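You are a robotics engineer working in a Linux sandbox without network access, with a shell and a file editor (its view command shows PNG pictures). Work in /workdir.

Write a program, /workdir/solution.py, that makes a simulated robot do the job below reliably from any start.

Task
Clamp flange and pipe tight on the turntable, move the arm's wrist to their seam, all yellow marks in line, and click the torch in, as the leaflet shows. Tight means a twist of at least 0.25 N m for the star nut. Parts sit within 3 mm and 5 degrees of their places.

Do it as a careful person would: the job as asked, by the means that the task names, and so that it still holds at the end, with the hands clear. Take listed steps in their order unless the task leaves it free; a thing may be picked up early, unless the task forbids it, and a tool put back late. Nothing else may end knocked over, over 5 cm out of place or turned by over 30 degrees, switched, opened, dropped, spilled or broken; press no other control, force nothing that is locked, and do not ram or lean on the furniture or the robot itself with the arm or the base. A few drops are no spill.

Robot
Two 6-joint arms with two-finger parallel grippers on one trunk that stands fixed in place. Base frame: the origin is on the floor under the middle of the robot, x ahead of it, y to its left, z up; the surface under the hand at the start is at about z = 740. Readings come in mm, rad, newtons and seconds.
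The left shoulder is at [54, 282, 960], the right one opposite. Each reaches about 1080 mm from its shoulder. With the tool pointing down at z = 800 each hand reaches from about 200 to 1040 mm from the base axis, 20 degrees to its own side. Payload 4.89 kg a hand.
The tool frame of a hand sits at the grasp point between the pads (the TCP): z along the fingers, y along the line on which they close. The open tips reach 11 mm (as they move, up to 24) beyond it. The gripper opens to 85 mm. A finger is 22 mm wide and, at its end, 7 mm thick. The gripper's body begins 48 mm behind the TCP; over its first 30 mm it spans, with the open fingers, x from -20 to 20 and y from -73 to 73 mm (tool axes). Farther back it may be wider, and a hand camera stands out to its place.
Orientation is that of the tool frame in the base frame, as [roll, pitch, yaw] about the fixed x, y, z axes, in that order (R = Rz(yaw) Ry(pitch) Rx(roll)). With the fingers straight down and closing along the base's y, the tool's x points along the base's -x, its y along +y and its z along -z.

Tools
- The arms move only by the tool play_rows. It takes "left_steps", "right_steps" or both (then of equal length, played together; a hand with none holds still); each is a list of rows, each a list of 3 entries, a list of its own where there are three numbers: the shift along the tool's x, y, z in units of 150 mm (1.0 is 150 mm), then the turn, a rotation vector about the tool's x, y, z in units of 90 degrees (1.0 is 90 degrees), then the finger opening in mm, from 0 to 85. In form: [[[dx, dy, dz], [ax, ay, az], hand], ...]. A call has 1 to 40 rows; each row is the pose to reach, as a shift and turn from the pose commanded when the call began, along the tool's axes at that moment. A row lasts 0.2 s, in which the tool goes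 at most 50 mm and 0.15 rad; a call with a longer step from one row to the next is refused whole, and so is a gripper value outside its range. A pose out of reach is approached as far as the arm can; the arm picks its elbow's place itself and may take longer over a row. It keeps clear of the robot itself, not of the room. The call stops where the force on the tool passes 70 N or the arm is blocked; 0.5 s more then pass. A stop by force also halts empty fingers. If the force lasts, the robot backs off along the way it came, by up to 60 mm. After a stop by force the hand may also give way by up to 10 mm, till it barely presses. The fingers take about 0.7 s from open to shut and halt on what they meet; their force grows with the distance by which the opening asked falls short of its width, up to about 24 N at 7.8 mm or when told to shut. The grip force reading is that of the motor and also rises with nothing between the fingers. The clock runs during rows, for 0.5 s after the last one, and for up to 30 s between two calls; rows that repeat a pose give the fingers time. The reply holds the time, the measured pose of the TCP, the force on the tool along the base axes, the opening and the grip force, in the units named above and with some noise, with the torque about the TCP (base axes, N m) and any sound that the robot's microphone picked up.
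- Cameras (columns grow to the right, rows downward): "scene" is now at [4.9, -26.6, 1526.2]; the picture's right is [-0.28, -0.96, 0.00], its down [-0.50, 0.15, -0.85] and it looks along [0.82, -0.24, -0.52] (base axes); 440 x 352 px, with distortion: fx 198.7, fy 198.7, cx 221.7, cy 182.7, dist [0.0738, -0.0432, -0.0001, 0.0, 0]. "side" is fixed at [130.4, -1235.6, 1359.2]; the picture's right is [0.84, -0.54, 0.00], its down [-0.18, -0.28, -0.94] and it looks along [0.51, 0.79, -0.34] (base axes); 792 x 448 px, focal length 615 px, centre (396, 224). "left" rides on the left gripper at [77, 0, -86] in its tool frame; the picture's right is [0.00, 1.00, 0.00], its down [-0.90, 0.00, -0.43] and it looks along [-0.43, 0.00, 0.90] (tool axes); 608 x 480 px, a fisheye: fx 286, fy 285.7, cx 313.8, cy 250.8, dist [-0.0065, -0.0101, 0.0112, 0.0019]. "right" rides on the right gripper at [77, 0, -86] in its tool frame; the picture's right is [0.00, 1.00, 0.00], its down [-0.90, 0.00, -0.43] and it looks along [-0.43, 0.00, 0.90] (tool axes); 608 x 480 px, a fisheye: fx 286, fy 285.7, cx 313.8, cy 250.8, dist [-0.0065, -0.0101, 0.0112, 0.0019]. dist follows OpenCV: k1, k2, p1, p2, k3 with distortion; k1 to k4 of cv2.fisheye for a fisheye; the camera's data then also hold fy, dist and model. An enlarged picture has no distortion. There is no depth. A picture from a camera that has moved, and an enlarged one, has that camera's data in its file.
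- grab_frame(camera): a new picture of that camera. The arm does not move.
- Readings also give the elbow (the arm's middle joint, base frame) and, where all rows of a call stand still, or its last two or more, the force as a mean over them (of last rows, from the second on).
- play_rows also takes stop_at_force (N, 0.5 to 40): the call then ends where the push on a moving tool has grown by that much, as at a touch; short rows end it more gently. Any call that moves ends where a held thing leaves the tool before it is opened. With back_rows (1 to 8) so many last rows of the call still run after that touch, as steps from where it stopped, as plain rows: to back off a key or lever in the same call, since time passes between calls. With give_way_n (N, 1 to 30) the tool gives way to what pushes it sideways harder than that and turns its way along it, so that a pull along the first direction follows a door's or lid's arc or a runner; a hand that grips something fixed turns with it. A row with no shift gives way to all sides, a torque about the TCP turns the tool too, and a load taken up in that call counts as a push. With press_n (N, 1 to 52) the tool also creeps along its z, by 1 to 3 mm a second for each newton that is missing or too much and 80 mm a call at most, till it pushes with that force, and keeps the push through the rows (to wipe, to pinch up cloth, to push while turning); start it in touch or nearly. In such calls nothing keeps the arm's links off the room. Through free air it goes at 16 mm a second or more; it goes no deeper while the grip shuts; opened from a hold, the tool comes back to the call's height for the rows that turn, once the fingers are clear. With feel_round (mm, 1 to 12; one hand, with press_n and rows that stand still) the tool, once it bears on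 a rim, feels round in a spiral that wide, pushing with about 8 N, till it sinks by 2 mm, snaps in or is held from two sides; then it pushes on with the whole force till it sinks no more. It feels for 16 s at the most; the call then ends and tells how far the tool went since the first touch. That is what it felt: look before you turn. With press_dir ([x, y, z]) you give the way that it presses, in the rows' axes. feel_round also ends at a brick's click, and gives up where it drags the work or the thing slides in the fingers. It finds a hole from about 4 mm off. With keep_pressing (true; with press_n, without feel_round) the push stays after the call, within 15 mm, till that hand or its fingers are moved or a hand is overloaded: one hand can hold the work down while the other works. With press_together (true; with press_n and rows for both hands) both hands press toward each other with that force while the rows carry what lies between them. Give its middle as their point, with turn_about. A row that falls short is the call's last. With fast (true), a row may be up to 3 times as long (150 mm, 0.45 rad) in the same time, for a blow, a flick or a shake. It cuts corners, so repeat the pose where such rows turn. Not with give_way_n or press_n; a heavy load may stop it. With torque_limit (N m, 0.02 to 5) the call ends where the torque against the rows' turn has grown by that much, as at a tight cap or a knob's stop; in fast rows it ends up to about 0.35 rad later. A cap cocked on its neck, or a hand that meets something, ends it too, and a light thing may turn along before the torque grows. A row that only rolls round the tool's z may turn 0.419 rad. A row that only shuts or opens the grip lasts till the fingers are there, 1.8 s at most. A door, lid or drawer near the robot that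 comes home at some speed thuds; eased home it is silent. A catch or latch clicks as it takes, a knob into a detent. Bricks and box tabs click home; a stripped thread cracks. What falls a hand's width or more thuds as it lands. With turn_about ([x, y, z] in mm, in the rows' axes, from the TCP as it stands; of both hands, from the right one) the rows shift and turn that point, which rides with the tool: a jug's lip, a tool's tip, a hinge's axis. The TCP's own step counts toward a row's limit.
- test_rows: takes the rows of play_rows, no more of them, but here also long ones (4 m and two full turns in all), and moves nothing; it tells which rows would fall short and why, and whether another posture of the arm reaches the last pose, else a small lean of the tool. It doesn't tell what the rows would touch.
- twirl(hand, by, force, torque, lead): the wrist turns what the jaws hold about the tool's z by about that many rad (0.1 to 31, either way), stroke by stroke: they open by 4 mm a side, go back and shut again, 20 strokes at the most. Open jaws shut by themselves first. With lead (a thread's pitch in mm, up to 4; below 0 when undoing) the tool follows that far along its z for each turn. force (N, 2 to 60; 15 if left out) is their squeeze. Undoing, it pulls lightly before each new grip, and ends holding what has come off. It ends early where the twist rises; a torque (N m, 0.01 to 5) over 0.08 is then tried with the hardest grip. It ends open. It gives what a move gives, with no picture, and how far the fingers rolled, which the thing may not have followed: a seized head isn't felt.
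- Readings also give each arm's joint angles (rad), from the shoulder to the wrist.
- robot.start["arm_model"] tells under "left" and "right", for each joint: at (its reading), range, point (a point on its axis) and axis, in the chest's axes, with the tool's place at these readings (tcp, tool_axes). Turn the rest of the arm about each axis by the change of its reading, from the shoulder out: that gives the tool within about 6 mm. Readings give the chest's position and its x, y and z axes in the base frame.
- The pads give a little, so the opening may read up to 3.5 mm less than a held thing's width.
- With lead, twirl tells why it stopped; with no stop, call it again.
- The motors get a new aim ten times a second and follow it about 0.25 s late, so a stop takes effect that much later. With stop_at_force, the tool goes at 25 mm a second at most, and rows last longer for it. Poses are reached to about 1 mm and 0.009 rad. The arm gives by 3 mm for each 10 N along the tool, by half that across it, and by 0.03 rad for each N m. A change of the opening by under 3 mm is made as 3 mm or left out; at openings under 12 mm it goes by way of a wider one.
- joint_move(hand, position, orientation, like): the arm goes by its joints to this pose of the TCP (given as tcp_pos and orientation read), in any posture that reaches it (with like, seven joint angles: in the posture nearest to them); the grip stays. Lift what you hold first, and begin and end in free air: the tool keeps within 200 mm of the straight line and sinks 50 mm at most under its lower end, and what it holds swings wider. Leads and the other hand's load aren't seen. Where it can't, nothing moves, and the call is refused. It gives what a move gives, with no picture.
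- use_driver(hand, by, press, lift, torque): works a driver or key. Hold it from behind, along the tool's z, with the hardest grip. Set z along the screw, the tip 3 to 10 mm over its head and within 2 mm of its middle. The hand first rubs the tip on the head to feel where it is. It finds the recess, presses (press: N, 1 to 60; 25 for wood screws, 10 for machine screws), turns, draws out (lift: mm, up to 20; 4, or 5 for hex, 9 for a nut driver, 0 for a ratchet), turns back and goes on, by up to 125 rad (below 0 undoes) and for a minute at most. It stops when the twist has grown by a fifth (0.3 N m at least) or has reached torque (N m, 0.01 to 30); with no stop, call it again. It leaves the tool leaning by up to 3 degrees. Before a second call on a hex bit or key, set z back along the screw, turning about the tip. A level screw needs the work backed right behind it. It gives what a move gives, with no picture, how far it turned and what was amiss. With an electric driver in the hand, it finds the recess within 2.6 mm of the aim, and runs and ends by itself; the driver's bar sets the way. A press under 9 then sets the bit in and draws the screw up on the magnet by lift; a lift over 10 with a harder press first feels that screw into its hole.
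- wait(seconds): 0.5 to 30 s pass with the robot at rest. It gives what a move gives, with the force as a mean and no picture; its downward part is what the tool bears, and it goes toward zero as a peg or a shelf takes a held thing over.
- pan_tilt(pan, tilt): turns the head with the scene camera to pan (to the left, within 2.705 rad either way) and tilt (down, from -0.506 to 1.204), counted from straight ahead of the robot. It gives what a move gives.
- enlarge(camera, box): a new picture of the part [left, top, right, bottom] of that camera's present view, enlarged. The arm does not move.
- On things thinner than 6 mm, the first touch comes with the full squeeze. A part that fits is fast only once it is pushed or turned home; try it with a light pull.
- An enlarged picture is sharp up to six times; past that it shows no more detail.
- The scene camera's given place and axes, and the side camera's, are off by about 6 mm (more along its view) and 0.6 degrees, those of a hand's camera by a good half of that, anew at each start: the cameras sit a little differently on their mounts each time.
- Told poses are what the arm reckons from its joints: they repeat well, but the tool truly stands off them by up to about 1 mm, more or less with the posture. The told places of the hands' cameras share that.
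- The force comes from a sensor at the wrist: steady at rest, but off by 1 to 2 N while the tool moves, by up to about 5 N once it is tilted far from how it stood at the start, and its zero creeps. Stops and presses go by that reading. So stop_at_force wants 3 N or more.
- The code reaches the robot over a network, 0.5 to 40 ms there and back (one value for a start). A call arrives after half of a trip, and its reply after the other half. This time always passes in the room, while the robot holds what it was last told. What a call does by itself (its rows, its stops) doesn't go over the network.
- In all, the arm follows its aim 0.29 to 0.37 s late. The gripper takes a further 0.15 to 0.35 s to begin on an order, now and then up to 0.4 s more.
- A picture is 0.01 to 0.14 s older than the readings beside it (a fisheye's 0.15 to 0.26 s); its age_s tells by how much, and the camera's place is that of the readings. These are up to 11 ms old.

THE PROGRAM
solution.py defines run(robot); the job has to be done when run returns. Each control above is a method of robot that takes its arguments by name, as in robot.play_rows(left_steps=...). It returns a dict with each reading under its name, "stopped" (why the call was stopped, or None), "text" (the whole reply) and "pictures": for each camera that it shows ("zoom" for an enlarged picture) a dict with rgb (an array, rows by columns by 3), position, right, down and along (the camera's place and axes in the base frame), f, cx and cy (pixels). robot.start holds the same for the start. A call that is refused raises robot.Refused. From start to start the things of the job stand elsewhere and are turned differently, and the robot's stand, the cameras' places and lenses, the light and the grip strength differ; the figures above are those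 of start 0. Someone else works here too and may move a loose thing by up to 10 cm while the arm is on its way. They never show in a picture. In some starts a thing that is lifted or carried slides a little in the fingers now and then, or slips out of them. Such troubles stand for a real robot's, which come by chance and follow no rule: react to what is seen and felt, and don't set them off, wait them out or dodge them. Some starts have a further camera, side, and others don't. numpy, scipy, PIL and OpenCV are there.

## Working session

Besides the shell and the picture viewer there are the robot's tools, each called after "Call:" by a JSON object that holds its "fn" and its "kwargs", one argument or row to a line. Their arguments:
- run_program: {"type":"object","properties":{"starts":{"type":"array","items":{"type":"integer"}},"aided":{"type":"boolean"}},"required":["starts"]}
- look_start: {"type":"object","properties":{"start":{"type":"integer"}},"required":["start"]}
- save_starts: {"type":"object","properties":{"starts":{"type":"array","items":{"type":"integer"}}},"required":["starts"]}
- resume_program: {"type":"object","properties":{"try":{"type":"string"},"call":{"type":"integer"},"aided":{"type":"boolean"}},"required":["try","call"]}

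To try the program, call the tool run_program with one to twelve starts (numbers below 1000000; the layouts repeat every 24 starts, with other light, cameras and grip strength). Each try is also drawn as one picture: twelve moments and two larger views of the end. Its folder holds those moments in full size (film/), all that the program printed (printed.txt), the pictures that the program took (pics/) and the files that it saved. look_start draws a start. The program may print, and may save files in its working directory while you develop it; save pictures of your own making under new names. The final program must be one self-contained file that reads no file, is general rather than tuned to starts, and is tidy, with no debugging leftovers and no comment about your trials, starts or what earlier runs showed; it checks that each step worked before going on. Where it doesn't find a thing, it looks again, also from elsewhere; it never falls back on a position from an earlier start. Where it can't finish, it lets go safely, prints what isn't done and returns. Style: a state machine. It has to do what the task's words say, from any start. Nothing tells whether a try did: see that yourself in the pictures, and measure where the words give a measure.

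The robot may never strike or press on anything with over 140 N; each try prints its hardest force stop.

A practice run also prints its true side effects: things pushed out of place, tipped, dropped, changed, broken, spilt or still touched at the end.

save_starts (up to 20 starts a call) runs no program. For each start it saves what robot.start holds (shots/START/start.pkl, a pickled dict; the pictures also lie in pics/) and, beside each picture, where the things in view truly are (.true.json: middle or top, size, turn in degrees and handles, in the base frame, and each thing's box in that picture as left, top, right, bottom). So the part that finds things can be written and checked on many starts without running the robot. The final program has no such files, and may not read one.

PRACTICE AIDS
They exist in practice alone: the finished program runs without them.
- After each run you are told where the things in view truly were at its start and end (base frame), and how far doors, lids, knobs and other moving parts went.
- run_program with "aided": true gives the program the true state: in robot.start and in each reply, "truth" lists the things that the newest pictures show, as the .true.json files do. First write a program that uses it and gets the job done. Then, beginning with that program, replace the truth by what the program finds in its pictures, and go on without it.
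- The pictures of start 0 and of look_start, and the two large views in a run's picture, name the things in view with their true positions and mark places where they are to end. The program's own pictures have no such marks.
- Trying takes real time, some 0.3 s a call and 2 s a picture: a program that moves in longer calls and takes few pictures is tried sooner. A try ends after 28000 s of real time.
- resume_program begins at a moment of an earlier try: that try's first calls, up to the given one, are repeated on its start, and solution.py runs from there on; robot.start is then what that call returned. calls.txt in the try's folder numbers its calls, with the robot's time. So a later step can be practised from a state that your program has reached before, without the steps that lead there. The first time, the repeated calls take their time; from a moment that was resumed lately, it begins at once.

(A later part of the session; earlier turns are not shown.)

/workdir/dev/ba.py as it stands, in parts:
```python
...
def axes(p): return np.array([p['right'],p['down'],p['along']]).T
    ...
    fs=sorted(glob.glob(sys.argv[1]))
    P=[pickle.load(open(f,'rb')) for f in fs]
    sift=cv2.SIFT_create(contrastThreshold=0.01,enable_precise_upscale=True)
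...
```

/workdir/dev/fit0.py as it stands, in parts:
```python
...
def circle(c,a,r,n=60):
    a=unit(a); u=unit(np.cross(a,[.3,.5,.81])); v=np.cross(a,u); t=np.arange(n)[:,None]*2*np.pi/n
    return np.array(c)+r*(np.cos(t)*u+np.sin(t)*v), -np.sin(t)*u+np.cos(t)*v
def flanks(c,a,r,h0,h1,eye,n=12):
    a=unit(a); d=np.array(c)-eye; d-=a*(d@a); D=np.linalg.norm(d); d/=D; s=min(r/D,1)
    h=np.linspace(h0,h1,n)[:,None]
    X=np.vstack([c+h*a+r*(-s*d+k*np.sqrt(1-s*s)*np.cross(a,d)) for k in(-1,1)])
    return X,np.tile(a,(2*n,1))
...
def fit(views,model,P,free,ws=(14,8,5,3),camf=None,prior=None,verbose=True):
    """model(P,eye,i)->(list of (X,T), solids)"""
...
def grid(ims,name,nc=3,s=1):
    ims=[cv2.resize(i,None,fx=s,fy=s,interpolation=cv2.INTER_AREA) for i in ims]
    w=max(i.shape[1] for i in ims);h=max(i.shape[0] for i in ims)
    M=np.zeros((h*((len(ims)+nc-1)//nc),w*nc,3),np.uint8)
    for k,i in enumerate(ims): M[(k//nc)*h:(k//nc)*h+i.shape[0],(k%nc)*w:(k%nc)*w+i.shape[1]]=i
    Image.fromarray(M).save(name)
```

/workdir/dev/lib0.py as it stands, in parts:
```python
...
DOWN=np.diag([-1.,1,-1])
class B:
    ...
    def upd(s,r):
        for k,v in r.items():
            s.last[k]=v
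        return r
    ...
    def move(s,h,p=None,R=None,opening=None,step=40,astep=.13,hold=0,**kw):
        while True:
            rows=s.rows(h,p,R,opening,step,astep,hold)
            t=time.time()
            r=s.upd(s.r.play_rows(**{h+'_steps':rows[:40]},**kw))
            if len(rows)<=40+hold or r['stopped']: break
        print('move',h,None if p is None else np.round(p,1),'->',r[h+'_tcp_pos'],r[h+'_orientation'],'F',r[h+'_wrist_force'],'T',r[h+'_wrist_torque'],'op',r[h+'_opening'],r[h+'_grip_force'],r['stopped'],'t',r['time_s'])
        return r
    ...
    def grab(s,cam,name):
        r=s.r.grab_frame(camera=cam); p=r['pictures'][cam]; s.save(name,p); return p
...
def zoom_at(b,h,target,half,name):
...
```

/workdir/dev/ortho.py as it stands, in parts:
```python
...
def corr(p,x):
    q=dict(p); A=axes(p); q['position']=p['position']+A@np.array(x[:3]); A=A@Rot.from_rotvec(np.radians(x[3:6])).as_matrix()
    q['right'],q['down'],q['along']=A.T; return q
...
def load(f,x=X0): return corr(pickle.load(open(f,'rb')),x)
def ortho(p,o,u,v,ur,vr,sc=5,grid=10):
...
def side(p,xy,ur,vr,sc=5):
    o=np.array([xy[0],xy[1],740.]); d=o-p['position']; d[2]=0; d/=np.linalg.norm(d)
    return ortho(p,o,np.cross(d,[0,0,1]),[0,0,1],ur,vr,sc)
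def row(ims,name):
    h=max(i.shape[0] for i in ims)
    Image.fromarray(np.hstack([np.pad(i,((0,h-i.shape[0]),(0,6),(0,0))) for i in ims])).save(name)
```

View /workdir/my/a.png

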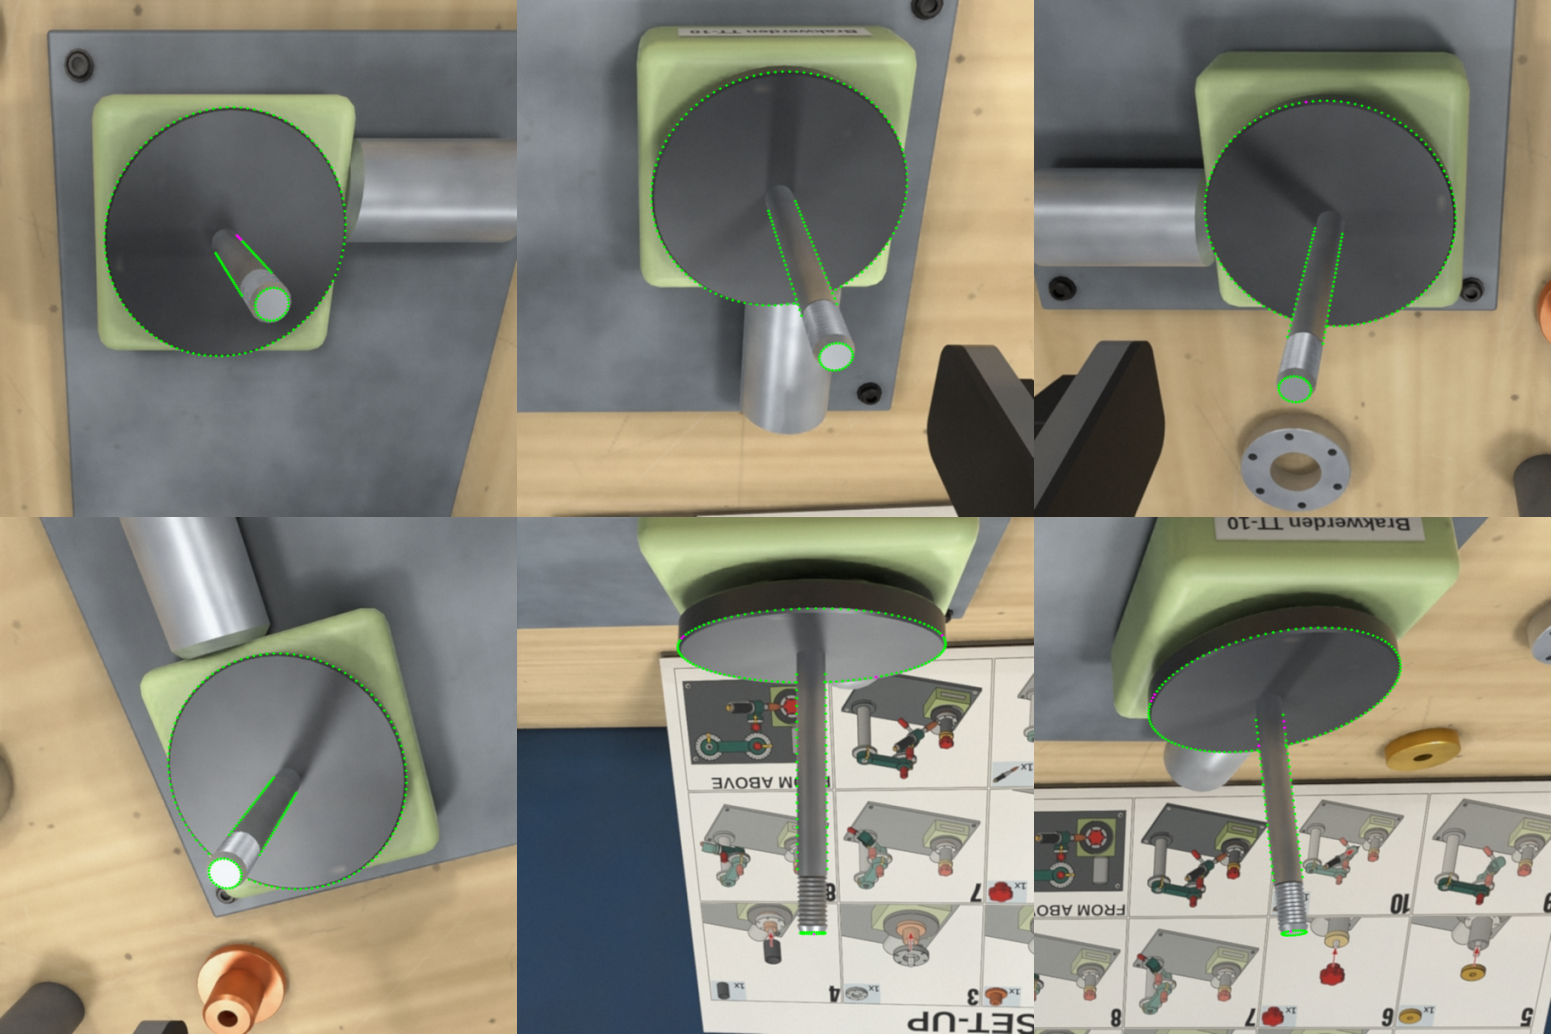

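```bash
cd /workdir; cat > dev/t4.py <<'EOF'
exec(open('/workdir/dev/fit0.py').read())
import glob
for f in sorted(glob.glob('runs/005_start0/[abcd]*.pkl')):
    p=pickle.load(open(f,'rb')); t,R=p['tool']; A=axes(p)
    C=np.array([[0,1,0],[-.9026,0,-.4305],[-.4305,0,.9026]]).T
    Rt=A@C.T
    print(f[-8:-4],p['position'],p['position']-(t+Rt@[76.7,0,-86]), p['age_s'], np.round(p['along'],4).tolist())
EOF
python3 dev/t4.py | head -40
sed -e "s|P=\[pickle.load(open(f,'rb')) for f in fs\]|P=[pickle.load(open(f,'rb')) for f in fs]\n    for p in P: p['position']=p['tool'][0]+axes(p)@np.array([[0,1,0],[-.9026,0,-.4305],[-.4305,0,.9026]])@[76.7,0,-86]|" dev/ba.py > dev/ba2.py; python3 dev/ba2.py 'runs/005_start0/??.pkl' | tr '|' '\n' | grep -E '^\[|d0|d1'
```

```text
0/a0 [ 792.1  -92.8 1046. ] [1.23 0.65 0.07] 0.167 [-0.0031, -0.4289, -0.9033]
a0_0 [ 792.   -92.9 1046.1] [1.14 0.55 0.17] 0.167 [-0.0031, -0.4289, -0.9033]
0/a1 [ 714.5 -169.6 1046. ] [ 1.2   0.48 -0.21] 0.194 [0.4315, 0.0023, -0.9021]
a1_0 [ 714.5 -169.6 1045.9] [ 1.18  0.46 -0.33] 0.168 [0.4314, 0.0021, -0.9022]
0/a2 [ 791.8 -246.5 1046.3] [1.32 0.32 0.03] 0.171 [-0.0015, 0.4297, -0.903]
a2_0 [ 791.8 -246.5 1046.3] [1.34 0.32 0.04] 0.191 [-0.0014, 0.4297, -0.9029]
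0/a3 [ 866.1 -189.  1045.5] [1.5  0.48 0.1 ] 0.194 [-0.4167, 0.1077, -0.9026]
a3_0 [ 866.1 -189.  1045.5] [1.5  0.52 0.1 ] 0.181 [-0.4167, 0.1079, -0.9026]
0/b0 [ 774.6 -340.  1115.2] [ 1.23  0.36 -0.16] 0.178 [0.4287, 0.0034, -0.9035]
b0_0 [ 774.5 -339.8 1115.2] [ 1.15  0.53 -0.14] 0.194 [0.4289, 0.0031, -0.9034]
b0_1 [ 774.5 -339.8 1115.2] [ 1.15  0.53 -0.14] 0.191 [0.4289, 0.0031, -0.9034]
b0_2 [ 774.5 -339.8 1115.2] [ 1.15  0.54 -0.13] 0.178 [0.4289, 0.0032, -0.9033]
0/b1 [ 775.  -499.9 1116.2] [ 1.05  0.72 -0.13] 0.184 [0.4289, 0.0031, -0.9033]
b1_0 [ 775.1 -499.7 1116.2] [ 1.15  0.89 -0.13] 0.167 [0.4289, 0.0028, -0.9033]
b1_1 [ 775.1 -499.7 1116.2] [ 1.14  0.89 -0.13] 0.174 [0.4288, 0.0028, -0.9033]
0/b2 [ 774.1 -558.4 1006.3] [1.28 1.04 0.07] 0.193 [0.4324, -0.0063, -0.9016]
b2_0 [ 774.1 -558.3 1006.4] [1.28 1.13 0.17] 0.176 [0.4324, -0.0064, -0.9016]
0/c0 [ 522.  -419.4  979.9] [ 1.45  0.63 -0.38] 0.192 [0.9686, 0.1387, -0.206]
c0_0 [ 522.  -419.4  980. ] [ 1.45  0.64 -0.29] 0.168 [0.9686, 0.1388, -0.2061]
c0_1 [ 522.  -419.4  980. ] [ 1.45  0.64 -0.3 ] 0.185 [0.9686, 0.1388, -0.2062]
c0_2 [ 522.  -419.4  980. ] [ 1.45  0.64 -0.3 ] 0.189 [0.9686, 0.1388, -0.2062]
0/c1 [ 561.9 -249.7  959.6] [ 1.16  0.78 -0.31] 0.184 [0.9692, 0.0028, -0.2461]
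c1_0 [ 561.8 -249.9  960.5] [1.06 0.52 0.63] 0.171 [0.9693, 0.0023, -0.2457]
c1_1 [ 561.8 -249.9  960.5] [1.06 0.52 0.62] 0.198 [0.9693, 0.0023, -0.2458]
c1_2 [ 561.9 -249.9  960.5] [1.16 0.53 0.63] 0.188 [0.9693, 0.0024, -0.2457]
0/c2 [ 561.3 -118.6  880.6] [ 1.06  0.42 -0.28] 0.183 [0.985, -0.081, -0.152]
c2_0 [ 561.3 -118.8  880.6] [ 1.06  0.23 -0.27] 0.183 [0.985, -0.0809, -0.1519]
c2_1 [ 561.3 -118.9  880.7] [ 1.06  0.12 -0.17] 0.177 [0.985, -0.0809, -0.1519]
c2_2 [ 561.3 -118.9  880.7] [ 1.06  0.12 -0.17] 0.194 [0.985, -0.0809, -0.1519]
0/d0 [664.5 -49.2 946.1] [ 1.27  0.76 -0.05] 0.188 [0.4312, 0.0002, -0.9023]
d0_0 [664.4 -49.2 946.2] [1.19 0.77 0.07] 0.198 [0.4314, 0.0003, -0.9022]
d0_1 [664.4 -49.3 946.2] [1.2  0.67 0.09] 0.188 [0.4315, 0.0003, -0.9021]
d0_2 [664.4 -49.3 946.2] [1.19 0.65 0.07] 0.168 [0.4314, 0.0002, -0.9022]
0/d1 [724.3  51.3 945.1] [1.1  0.96 0.02] 0.183 [0.4295, -0.0031, -0.903]
d1_0 [724.3  51.1 945.2] [1.13 0.78 0.14] 0.183 [0.4298, -0.0028, -0.9029]
d1_1 [724.3  51.1 945.2] [1.14 0.79 0.14] 0.177 [0.4299, -0.0027, -0.9029]
d1_2 [724.3  51.1 945.2] [1.14 0.78 0.16] 0.181 [0.4299, -0.0028, -0.9028]
d1_3 [724.3  51.1 945.3] [1.14 0.78 0.26] 0.174 [0.4299, -0.0028, -0.9028]
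[-1.336 -0.52  -0.292 -0.005  0.039 -0.043] [0.08  0.099 0.148 0.014 0.012 0.012]
 t0/a0.pkl t0/d0.pkl 13 [0.24 0.81] 
 t0/a1.pkl t0/d0.pkl 109 [0.1 0.3] 
 t0/a1.pkl t0/d1.pkl 100 [0.41 0.91] 
 t0/a2.pkl t0/d0.pkl 9 [0.03 0.51] 
 t0/a2.pkl t0/d1.pkl 15 [0.03 0.21] 
 t0/a3.pkl t0/d1.pkl 10 [0.32 0.33] 
 t0/b0.pkl t0/d0.pkl 60 [-0.1   0.26] 
 t0/b0.pkl t0/d1.pkl 32 [0.7 1.2] 
 t0/b1.pkl t0/d0.pkl 36 [-0.09  0.29] 
 t0/b1.pkl t0/d1.pkl 35 [0.63 1.12] 
 t0/b2.pkl t0/d0.pkl 39 [-0.2   0.58] 
 t0/b2.pkl t0/d1.pkl 46 [0.48 0.77] 
 t0/c1.pkl t0/d0.pkl 11 [-0.05  0.4 ] 
 t0/c2.pkl t0/d0.pkl 20 [-0.14  0.48] 
 t0/d0.pkl t0/d1.pkl 84 [1.31 1.35] 
```

```bash
cd /workdir; cat >> dev/fit0.py <<'EOF'
CM=np.array([[0,1,0],[-.9026,0,-.4305],[-.4305,0,.9026]])
def load(f,x=(-1.77,-.41,.45,.12,.048,-.03)):
    p=pickle.load(open(f,'rb')); p['position']=p['tool'][0]+axes(p)@CM@[76.7,0,-86]; return corr(p,x)
EOF
cat > dev/t3.py <<'EOF'
exec(open('/workdir/dev/fit0.py').read())
d='runs/005_start0/'
names=['a0_0','a1_0','a2_0','a3_0','c2_0','c1_2','b0_0','b0_1','b0_2','b1_1','c0_0','c0_1','c1_0','c1_1']
V=[load(d+n+'.pkl') for n in names]
def model(P,eye,i):
    c=np.array([P['x'],P['y'],740.])
    if i<6:
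        L=[circle(c+Z*P['hd'],Z,P['rd'],120),flanks(c,Z,P['rs'],75,140,eye,25),circle(c+Z*P['hs'],Z,P['rt'],30)]
        return L,[(c,Z,45,57,P['hd']-1),(c,Z,4.8,60,158)]
    s=np.array([P['sx'],P['sy'],740.]); e=s+[-P['L1'],0,0]; f=np.array([-1,-1,0])/2**.5; w=e+f*P['L2']; k=e+f*P['Lk']; g=np.array([1,-1,0])/2**.5
    ww=w+Z*P['hw']
    L=[circle(s+Z*P['hsd'],Z,P['rsd']),circle(e+Z*P['hed'],Z,P['red']),circle(s+Z*P['hhub'],Z,P['rhub']),circle(e+Z*P['hhub'],Z,P['rhub2']),
       circle(e+Z*P['hk1'],Z,P['rk1t'],30),flanks(e,Z,P['rk1'],228,248,eye),circle(k+Z*P['hk2'],Z,P['rk2t'],30),flanks(k,Z,P['rk2'],186,204,eye),
       circle(w+Z*P['hso'],Z,P['rso']),circle(w+Z*P['hso'],Z,P['rsi']),circle(w+Z*(P['hso']-P['ch']),Z,P['rbore']),circle(w+Z*P['hsb'],Z,P['rso']),flanks(w,Z,P['rso'],148,174,eye),
       flanks(ww,g,P['rk3'],42,62,eye),circle(ww+g*P['lk3'],g,P['rk3']-1.5,20),flanks(s,Z,P['rcol'],30,170,eye)]
    S=[(s,Z,36,180,188),(e,Z,36,180,187),(s,Z,22,188,215),(e,Z,22,188,215),(e,Z,11,215,252),(k,Z,11,170,208),(s+Z*203,[-1,0,0],13,0,120),(e+Z*160,f,12,0,80),(w,Z,17.5,146,168),(ww,g,8,38,66),(s,Z,20,0,180),(e,Z,20,147,180)]
    return L,S
P=dict(x=820,y=-130,hd=67,rd=44.8,rs=4.85,hs=160,rt=3.95,sx=920,sy=-340,L1=120,L2=100,Lk=48,hw=161,hsd=188,rsd=36,hed=187,red=36,hhub=215,rhub=22,rhub2=22,hk1=254,rk1t=9,rk1=11,hk2=211,rk2t=9,rk2=11,hso=176,rso=18,rsi=13,ch=2,rbore=11.3,hsb=146,rk3=8,lk3=67,rcol=20)
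for k in 'abcdef': P['m'+k]=0
pr={'m'+k:(0,s) for k,s in zip('abcdef',[1,1,1,.1,.1,.1])}
pr.update({k:(v,10) for k,v in P.items() if k not in pr})
P,ims=fit(V,model,P,list(P),ws=(12,8,5,3),camf=lambda v,P,i:corr(v,[P['m'+k] for k in 'abcdef']),prior=pr)
grid([ims[i] for i in (6,7,9,10,11,12)],'my/a.png',3,1)
EOF
time python3 dev/t3.py
```

```text
{'x': 819.91, 'y': -129.74, 'hd': 67.29, 'rd': 44.94, 'rs': 4.86, 'hs': 161.23, 'rt': 3.97, 'sx': 920.81, 'sy': -339.72, 'L1': 120.25, 'L2': 100.62, 'Lk': 49.38, 'hw': 161.67, 'hsd': 187.33, 'rsd': 36.08, 'hed': 187.48, 'red': 35.43, 'hhub': 215.54, 'rhub': 21.14, 'rhub2': 22.92, 'hk1': 252.95, 'rk1t': 8.04, 'rk1': 11.19, 'hk2': 210.49, 'rk2t': 8.03, 'rk2': 11.06, 'hso': 176.58, 'rso': 18.01, 'rsi': 12.74, 'ch': 1.62, 'rbore': 11.28, 'hsb': 146.58, 'rk3': 7.92, 'lk3': 70.06, 'rcol': 20.0, 'ma': -0.12, 'mb': 0.4, 'mc': -1.44, 'md': 0.05, 'me': 0.02, 'mf': -0.2}
[(195, 0.17), (194, 0.3), (193, 0.16), (193, 0.25), (192, 0.53), (147, 0.55), (406, 0.24), (90, 0.54), (374, 0.25), (382, 0.2), (427, 0.25), (336, 0.25), (333, 0.37), (239, 1.09)]
real	0m30.241s
user	0m31.388s
sys	0m0.245s
```

View /workdir/my/a.png

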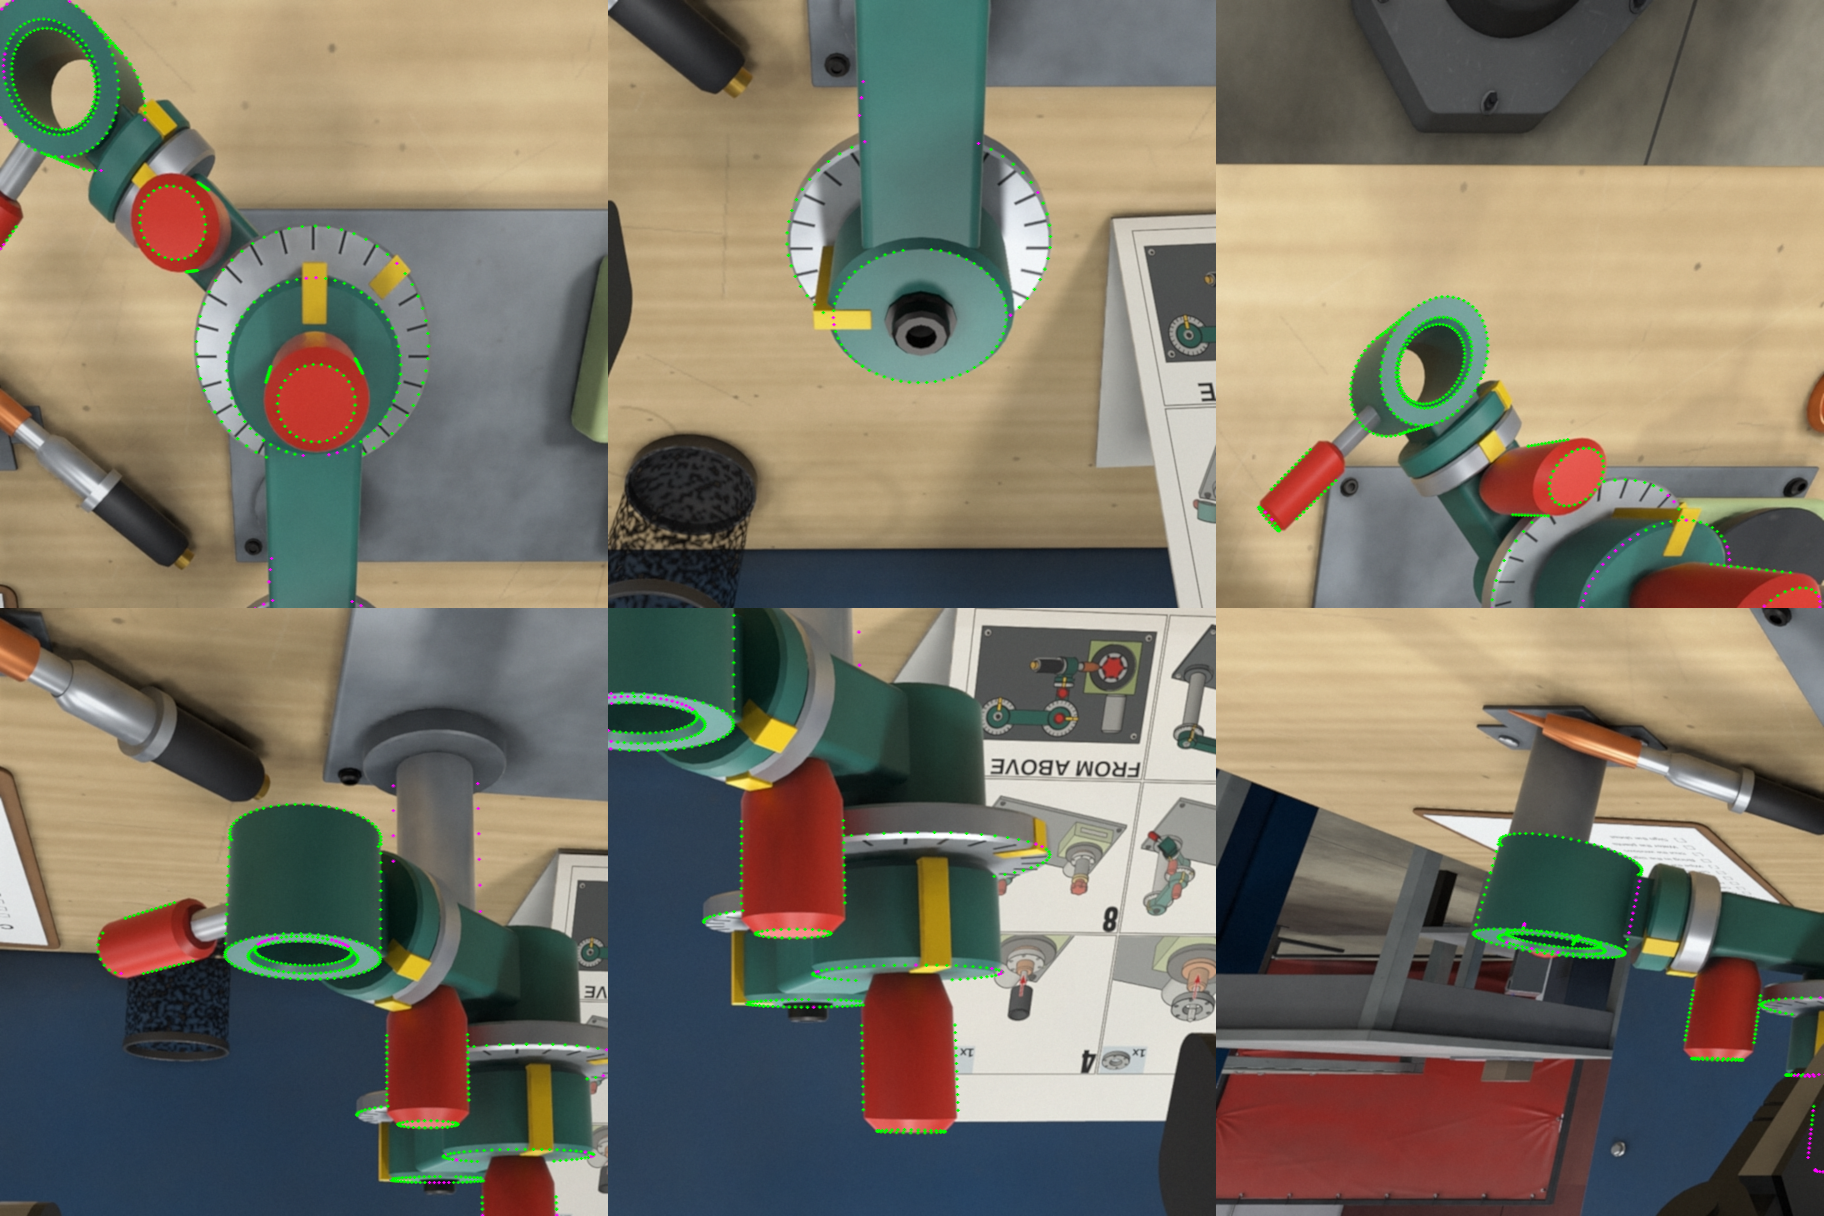

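```bash
cd /workdir; cat > dev/t5.py <<'EOF'
exec(open('/workdir/dev/fit0.py').read())
d='runs/005_start0/'
mc=(-1.89,-.01,-1,.17,.07,-.2)
row([ortho(load(d+'a1.pkl',mc),[920,-340,748],[0,-1,0],[1,0,0],(-320,70),(-200,60),2.6,20), side(load(d+'c0_2.pkl',mc),(870,-555),(-60,50),(-10,140),4.5)],'my/a.png')
def part(names,c,circs,flk,extra={}):
    V=[load(d+n+'.pkl',mc) for n in names]
    P=dict(x=c[0],y=c[1]); 
    for i,(h,r) in enumerate(circs): P[f'h{i}']=h; P[f'r{i}']=r
    for i,(r,h0,h1) in enumerate(flk): P[f'f{i}']=r
    def model(P,eye,i):
        c=np.array([P['x'],P['y'],740.])
        return [circle(c+Z*P[f'h{i}'],Z,P[f'r{i}']) for i in range(len(circs))]+[flanks(c,Z,P[f'f{i}'],f[1],f[2],eye) for i,f in enumerate(flk)],[(c,Z,f[0]-.5,f[1],f[2]) for f in flk]
    P,ims=fit(V,model,P,list(P),ws=(20,12,8,5,3),prior={k:(v,1 if k[0]=='h' else 5) for k,v in P.items()})
    return ims
ims=part(['d0_0','c2_1'],(706,-52),[(36,11),(36,5.3),(34,13),(7,24)],[(13,9,34),(24,1,6.5)])
ims+=part(['d0_1','d1_1','c2_2'],(718,58),[(50,17),(50,13.5),(0,17)],[(17,1,49)])
ims+=part(['d1_0'],(851,43),[(12,29),(12,13.5),(0,29)],[(29,1,11)])
ims+=part(['d1_2'],(983,39),[(10,20),(10,5.3),(0,20)],[(20,1,9)])
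ims+=part(['b2_0','c0_2'],(870,-555),[(118,17),(118,12.7),(3,17)],[(17,5,115)])
grid(ims,'my/b.png',5,.6)
EOF
time python3 dev/t5.py
```

```text
{'x': 705.95, 'y': -51.99, 'h0': 37.1, 'r0': 11.36, 'h1': 37.17, 'r1': 5.23, 'h2': 35.25, 'r2': 13.36, 'h3': 8.41, 'r3': 24.01, 'f0': 13.38, 'f1': 24.01}
[(267, 0.14), (237, 1.4)]
{'x': 717.51, 'y': 58.71, 'h0': 51.08, 'r0': 16.82, 'h1': 51.52, 'r1': 13.54, 'h2': 1.35, 'r2': 16.68, 'f0': 16.82}
[(175, 0.21), (120, 0.48), (176, 1.15)]
{'x': 851.99, 'y': 43.45, 'h0': 12.17, 'r0': 28.6, 'h1': 12.17, 'r1': 13.62, 'h2': -0.3, 'r2': 29.13, 'f0': 28.51}
[(173, 0.21)]
{'x': 983.88, 'y': 39.78, 'h0': 9.76, 'r0': 20.05, 'h1': 10.28, 'r1': 5.2, 'h2': 0.01, 'r2': 19.96, 'f0': 19.61}
[(177, 0.1)]
{'x': 868.91, 'y': -556.6, 'h0': 123.81, 'r0': 15.79, 'h1': 123.14, 'r1': 14.6, 'h2': 10.25, 'r2': 21.18, 'f0': 21.15}
[(114, 0.86), (158, 0.77)]
real	0m4.444s
user	0m4.237s
sys	0m0.169s
```

View /workdir/my/a.png

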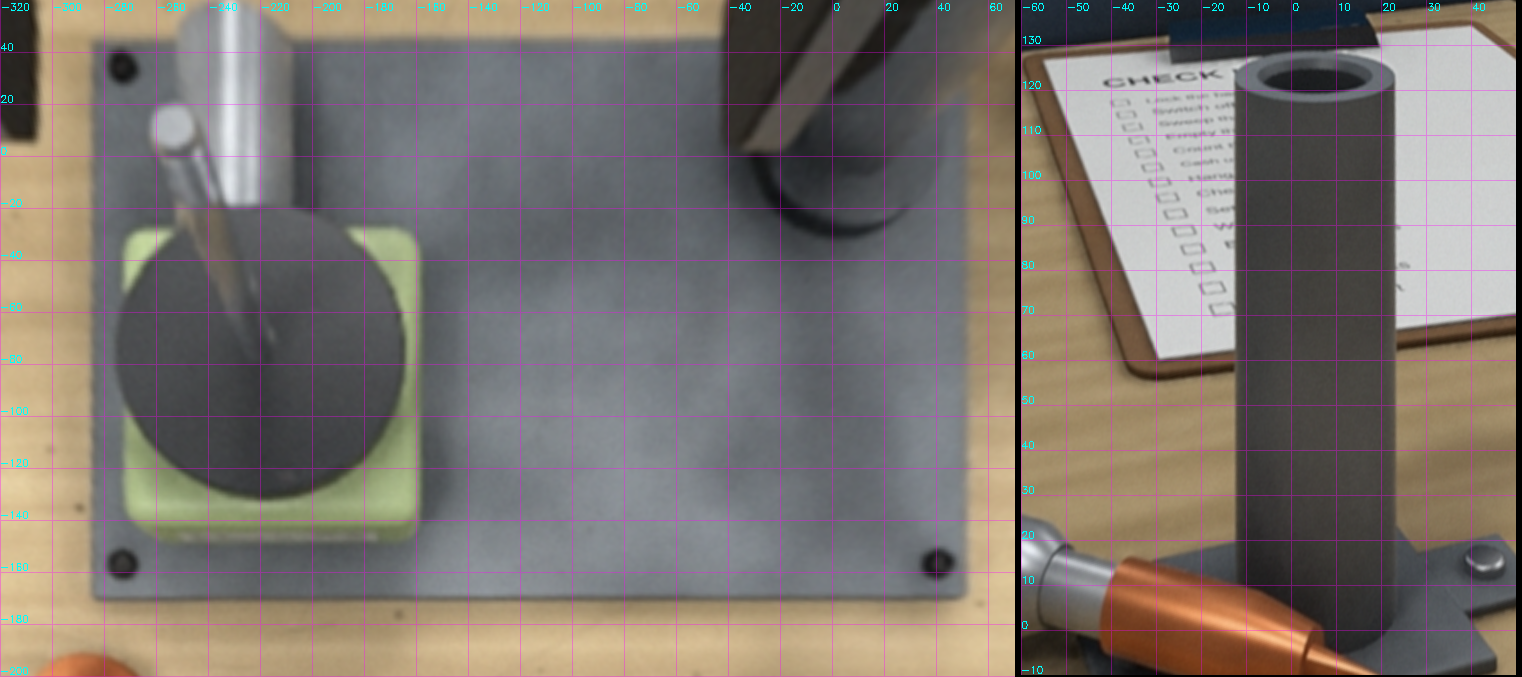

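View /workdir/my/b.png

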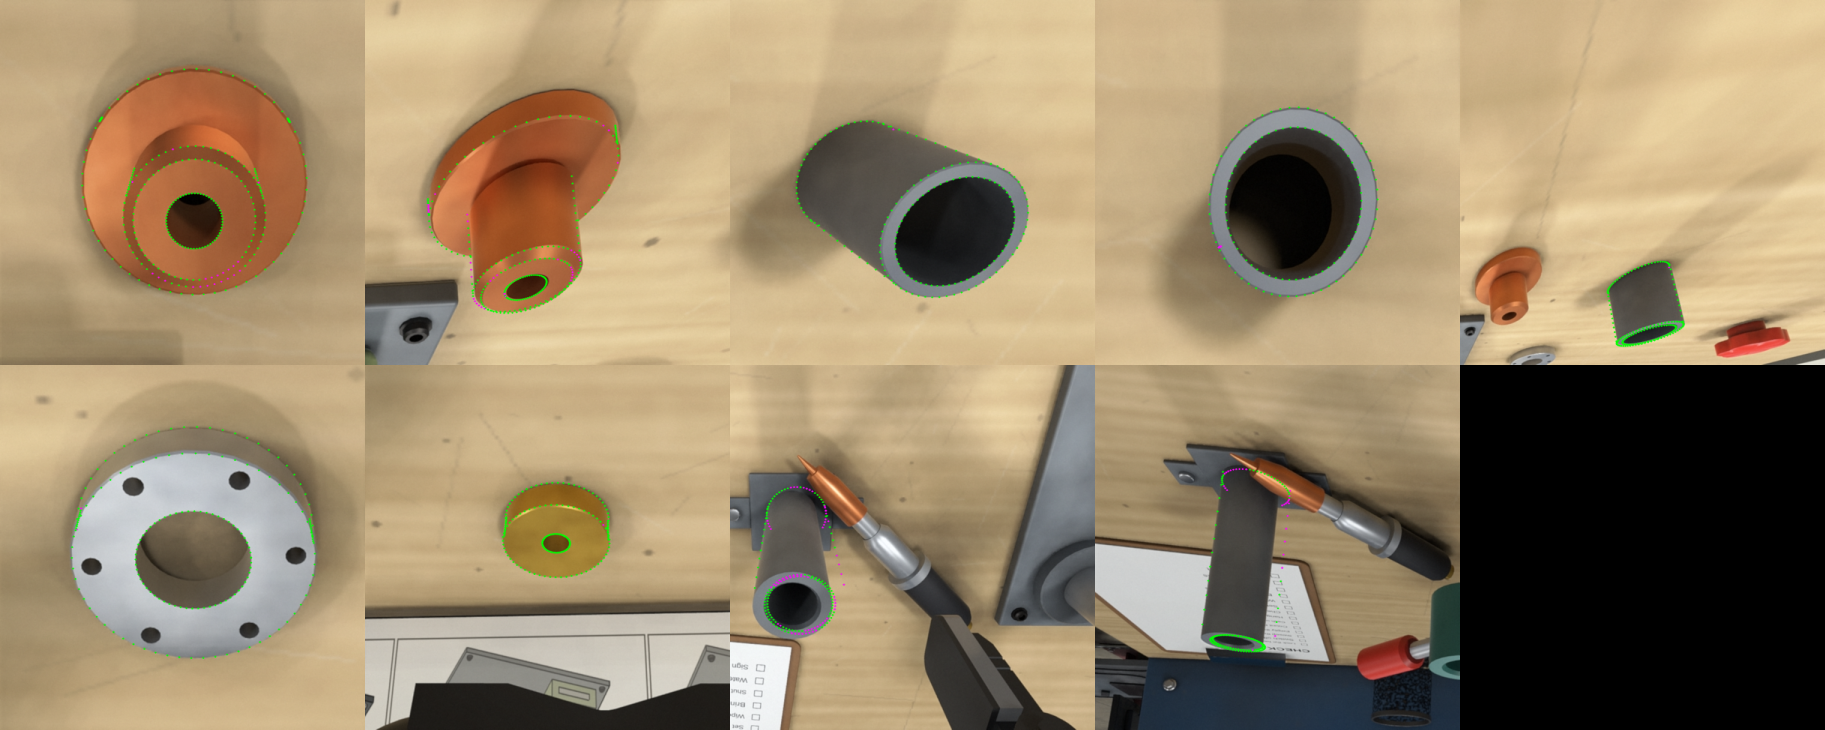

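```bash
cd /workdir; cat > dev/e2.py <<'EOF'
def run(robot):
    b=B(robot)
    b.move('left',[500,420,1100],DOWN)
    h='right'
    b.move(h,[680,-250,1000],DOWN)
    b.move(h,[680,-250,800],DOWN)
    def rel(d,a=(0,0,0),**kw):
        r=b.upd(robot.play_rows(right_steps=[[list(np.array(d)/150),list(np.array(a)/(np.pi/2)),b.open[h]]],**kw))
        print('rel',d,a,r['right_tcp_pos'],r['right_orientation'],r['time_s'])
    def wait(t):
        r=b.upd(robot.wait(seconds=t)); print('wait',r['right_tcp_pos'],r['right_orientation'],r['right_wrist_force'],r.get('right_mean force'),r['time_s'])
    wait(.5); wait(.5); wait(2)
    for k in range(4): rel([0,0,0])
    for k in range(6): rel([.3,0,0])
    for k in range(6): rel([-.3,0,0])
    for k in range(4): rel([0,.3,0])
    for k in range(4): rel([0,0,0],[.002,0,0])
    wait(1)
    for op in (85,70,58,40,27,15,0):
        b.move(h,[680,-250,772],DOWN,opening=op,hold=3)
        r=b.move(h,[680,-250,745],DOWN,step=1.5,stop_at_force=4)
        wait(.5)
    print(r['text'])
    b.move(h,[680,-250,850],DOWN,opening=60)
    b.move(h,[706,-52,850],DOWN)
    b.move(h,[706,-52,740+25+23.6],DOWN,step=20)
    r=b.move(h,opening=0)
    print(r['text'])
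    b.move(h,[706,-52,960],DOWN,step=30)
    b.move(h,[820,-130,960],DOWN,step=30)
    b.move(h,[820,-130,740+161+25+23.6+3],DOWN,hold=2)
    b.grab(h,'g0'); zoom_at(b,h,[820,-130,905],50,'g1')
EOF
cat dev/lib0.py dev/e2.py > solution.py
```

```text
(no output)
```

Call:
{"fn": "run_program", "kwargs": {
  "starts": [0],
  "aided": true
}}

```text
start 0: the program ran to its end; ended at 76 s after 61 calls; force stops 0; side effects: none; picture: runs/006_start0/film.png
truly, at the start (base frame, mm): copper mandrel middle [706.0, -52.0, 758.0], turned -99.0 degrees; steel flange middle [851.0, 43.0, 746.0], turned 94.0 degrees; pipe stub middle [718.0, 58.0, 765.0], turned -52.0 degrees; brass clamp washer middle [983.0, 39.0, 745.0], turned -174.0 degrees; star nut middle [796.0, 250.0, 755.0], turned -110.0 degrees; teaching torch middle [893.0, -489.0, 756.0], turned -45.0 degrees; forearm middle [788.0, -352.0, 910.0], turned to 45.0 degrees (shut 15.0, open 120.0); wrist middle [743.0, -412.0, 901.0], turned to 0.0 degrees (shut 0.0, open 60.0); upper arm middle [856.0, -340.0, 945.0], turned to 90.0 degrees (shut -15.0, open 105.0)
truly, at the end (base frame, mm): copper mandrel middle [753.0, -3.0, 758.0], turned -100.0 degrees; steel flange middle [851.0, 43.0, 746.0], turned 94.0 degrees; pipe stub middle [718.0, 58.0, 765.0], turned -52.0 degrees; brass clamp washer middle [983.0, 39.0, 745.0], turned -174.0 degrees; star nut middle [796.0, 250.0, 755.0], turned -110.0 degrees; teaching torch middle [893.0, -489.0, 756.0], turned -45.0 degrees; upper arm middle [856.0, -340.0, 945.0], turned to 90.0 degrees (shut -15.0, open 105.0); forearm middle [788.0, -352.0, 910.0], turned to 45.0 degrees (shut 15.0, open 120.0); wrist middle [743.0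, -412.0, 901.0], turned to 0.0 degrees (shut 0.0, open 60.0); leaflet middle [1132.0, -21.0, 873.0], turned -87.0 degrees
truly, parts that move: forearm turns from 15 (shut) to 120 (open) degrees: 45 at the start, 45 to 45 on the way, 45 at the end; wrist turns from 0 (shut) to 60 (open) degrees: 0 at the start, 0 to 0 on the way, 0 at the end; upper arm turns from -15 (shut) to 105 (open) degrees: 90 at the start, 90 to 90 on the way, 90 at the end
pos: [679.6, -250.5, 764.6]
right_orientation: [-3.141, 0.0, -3.142]
right_wrist_force: [0.0, 0.4, 0.5]
right_wrist_torque: [-0.05, 0.03, -0.02]
right_opening: 0.0
right_grip_force: 17.3
right_joint angles: [0.058, 0.665, 0.0, 1.73, 2.395, 1.571, 0.058]
right_elbow: [321.2, -398.0, 1294.0]
right joints allow a turn about the tool's z of: [2.967, -2.967]
chest position: [-0.1, -0.1, 959.9]
chest axes: [[1.0, 0.0, 0.0], [0.0, 1.0, 0.0], [0.0, 0.0, 1.0]]
head pan, tilt: [-0.284, 0.55]
stopped in row 7 (right hand): the force on the tool changed by as much as was asked; the commanded pose now lies on the row's line, as far along as the tool got
move right [ 680 -250  850] -> [679.6, -250.7, 849.8] [3.137, 0.005, -3.141] F [0.1, 0.6, -0.5] T [-0.1, 0.0, -0.02] op 60.4 0.1 None t 66.7
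move right [706 -52 850] -> [706.5, -51.6, 850.1] [-3.14, -0.009, 3.14] F [0.1, -0.1, -0.2] T [0.02, 0.0, -0.02] op 60.4 0.0 None t 68.5
move right [706.  -52.  788.6] -> [706.7, -51.7, 788.3] [-3.14, 0.0, 3.14] F [0.1, 0.1, 0.1] T [-0.01, 0.0, 0.0] op 60.4 0.0 None t 69.9
move right None -> [706.8, -51.8, 788.1] [-3.14, 0.002, 3.14] F [0.0, 0.2, -0.1] T [-0.05, -0.01, -0.01] op 0.0 15.9 None t 71.5
time_s: 71.5
left_tcp_pos: [500.4, 420.1, 1099.7]
left_orientation: [3.142, 0.002, -3.141]
left_wrist_force: [0.1, -0.4, -0.1]
left_mean force: [0.08, -0.45, -0.13]
left_wrist_torque: [0.07, 0.01, -0.02]
left_opening: 85.2
left_grip_force: 0.1
left_joint angles: [-0.311, -0.169, 0.0, 1.834, 1.669, 1.571, -0.311]
left_elbow: [-6.0, 392.0, 1378.9]
right_tcp_pos: [706.8, -51.8, 788.1]
right_orientation: [-3.14, 0.002, 3.14]
right_wrist_force: [0.0, 0.2, -0.1]
right_mean force: [0.1, 0.18, -0.19]
right_wrist_torque: [-0.05, -0.01, -0.01]
right_opening: 0.0
right_grip_force: 15.9
right_joint angles: [0.337, 0.813, 0.0, 1.36, 2.173, 1.573, 0.339]
right_elbow: [349.1, -311.0, 1252.0]
right joints allow a turn about the tool's z of: [2.618, -3.316]
chest position: [-0.1, -0.1, 959.9]
chest axes: [[1.0, 0.0, 0.0], [0.0, 1.0, 0.0], [0.0, 0.0, 1.0]]
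head pan, tilt: [-0.284, 0.55]
move right [706 -52 960] -> [705.6, -52.5, 960.4] [-3.14, 0.002, 3.14] F [0.0, 0.5, -1.0] T [-0.08, -0.02, -0.03] op 0.0 15.3 None t 73.3
move right [ 820 -130  960] -> [819.4, -129.7, 959.5] [3.135, 0.0, 3.14] F [-0.3, 0.6, -0.1] T [-0.1, -0.05, -0.01] op 0.0 15.4 None t 74.9
move right [ 820.  -130.   952.6] -> [820.6, -129.9, 952.7] [-3.14, -0.001, -3.134] F [-0.1, 0.3, 0.0] T [-0.05, 0.0, 0.0] op 0.0 15.7 None t 76.1
```

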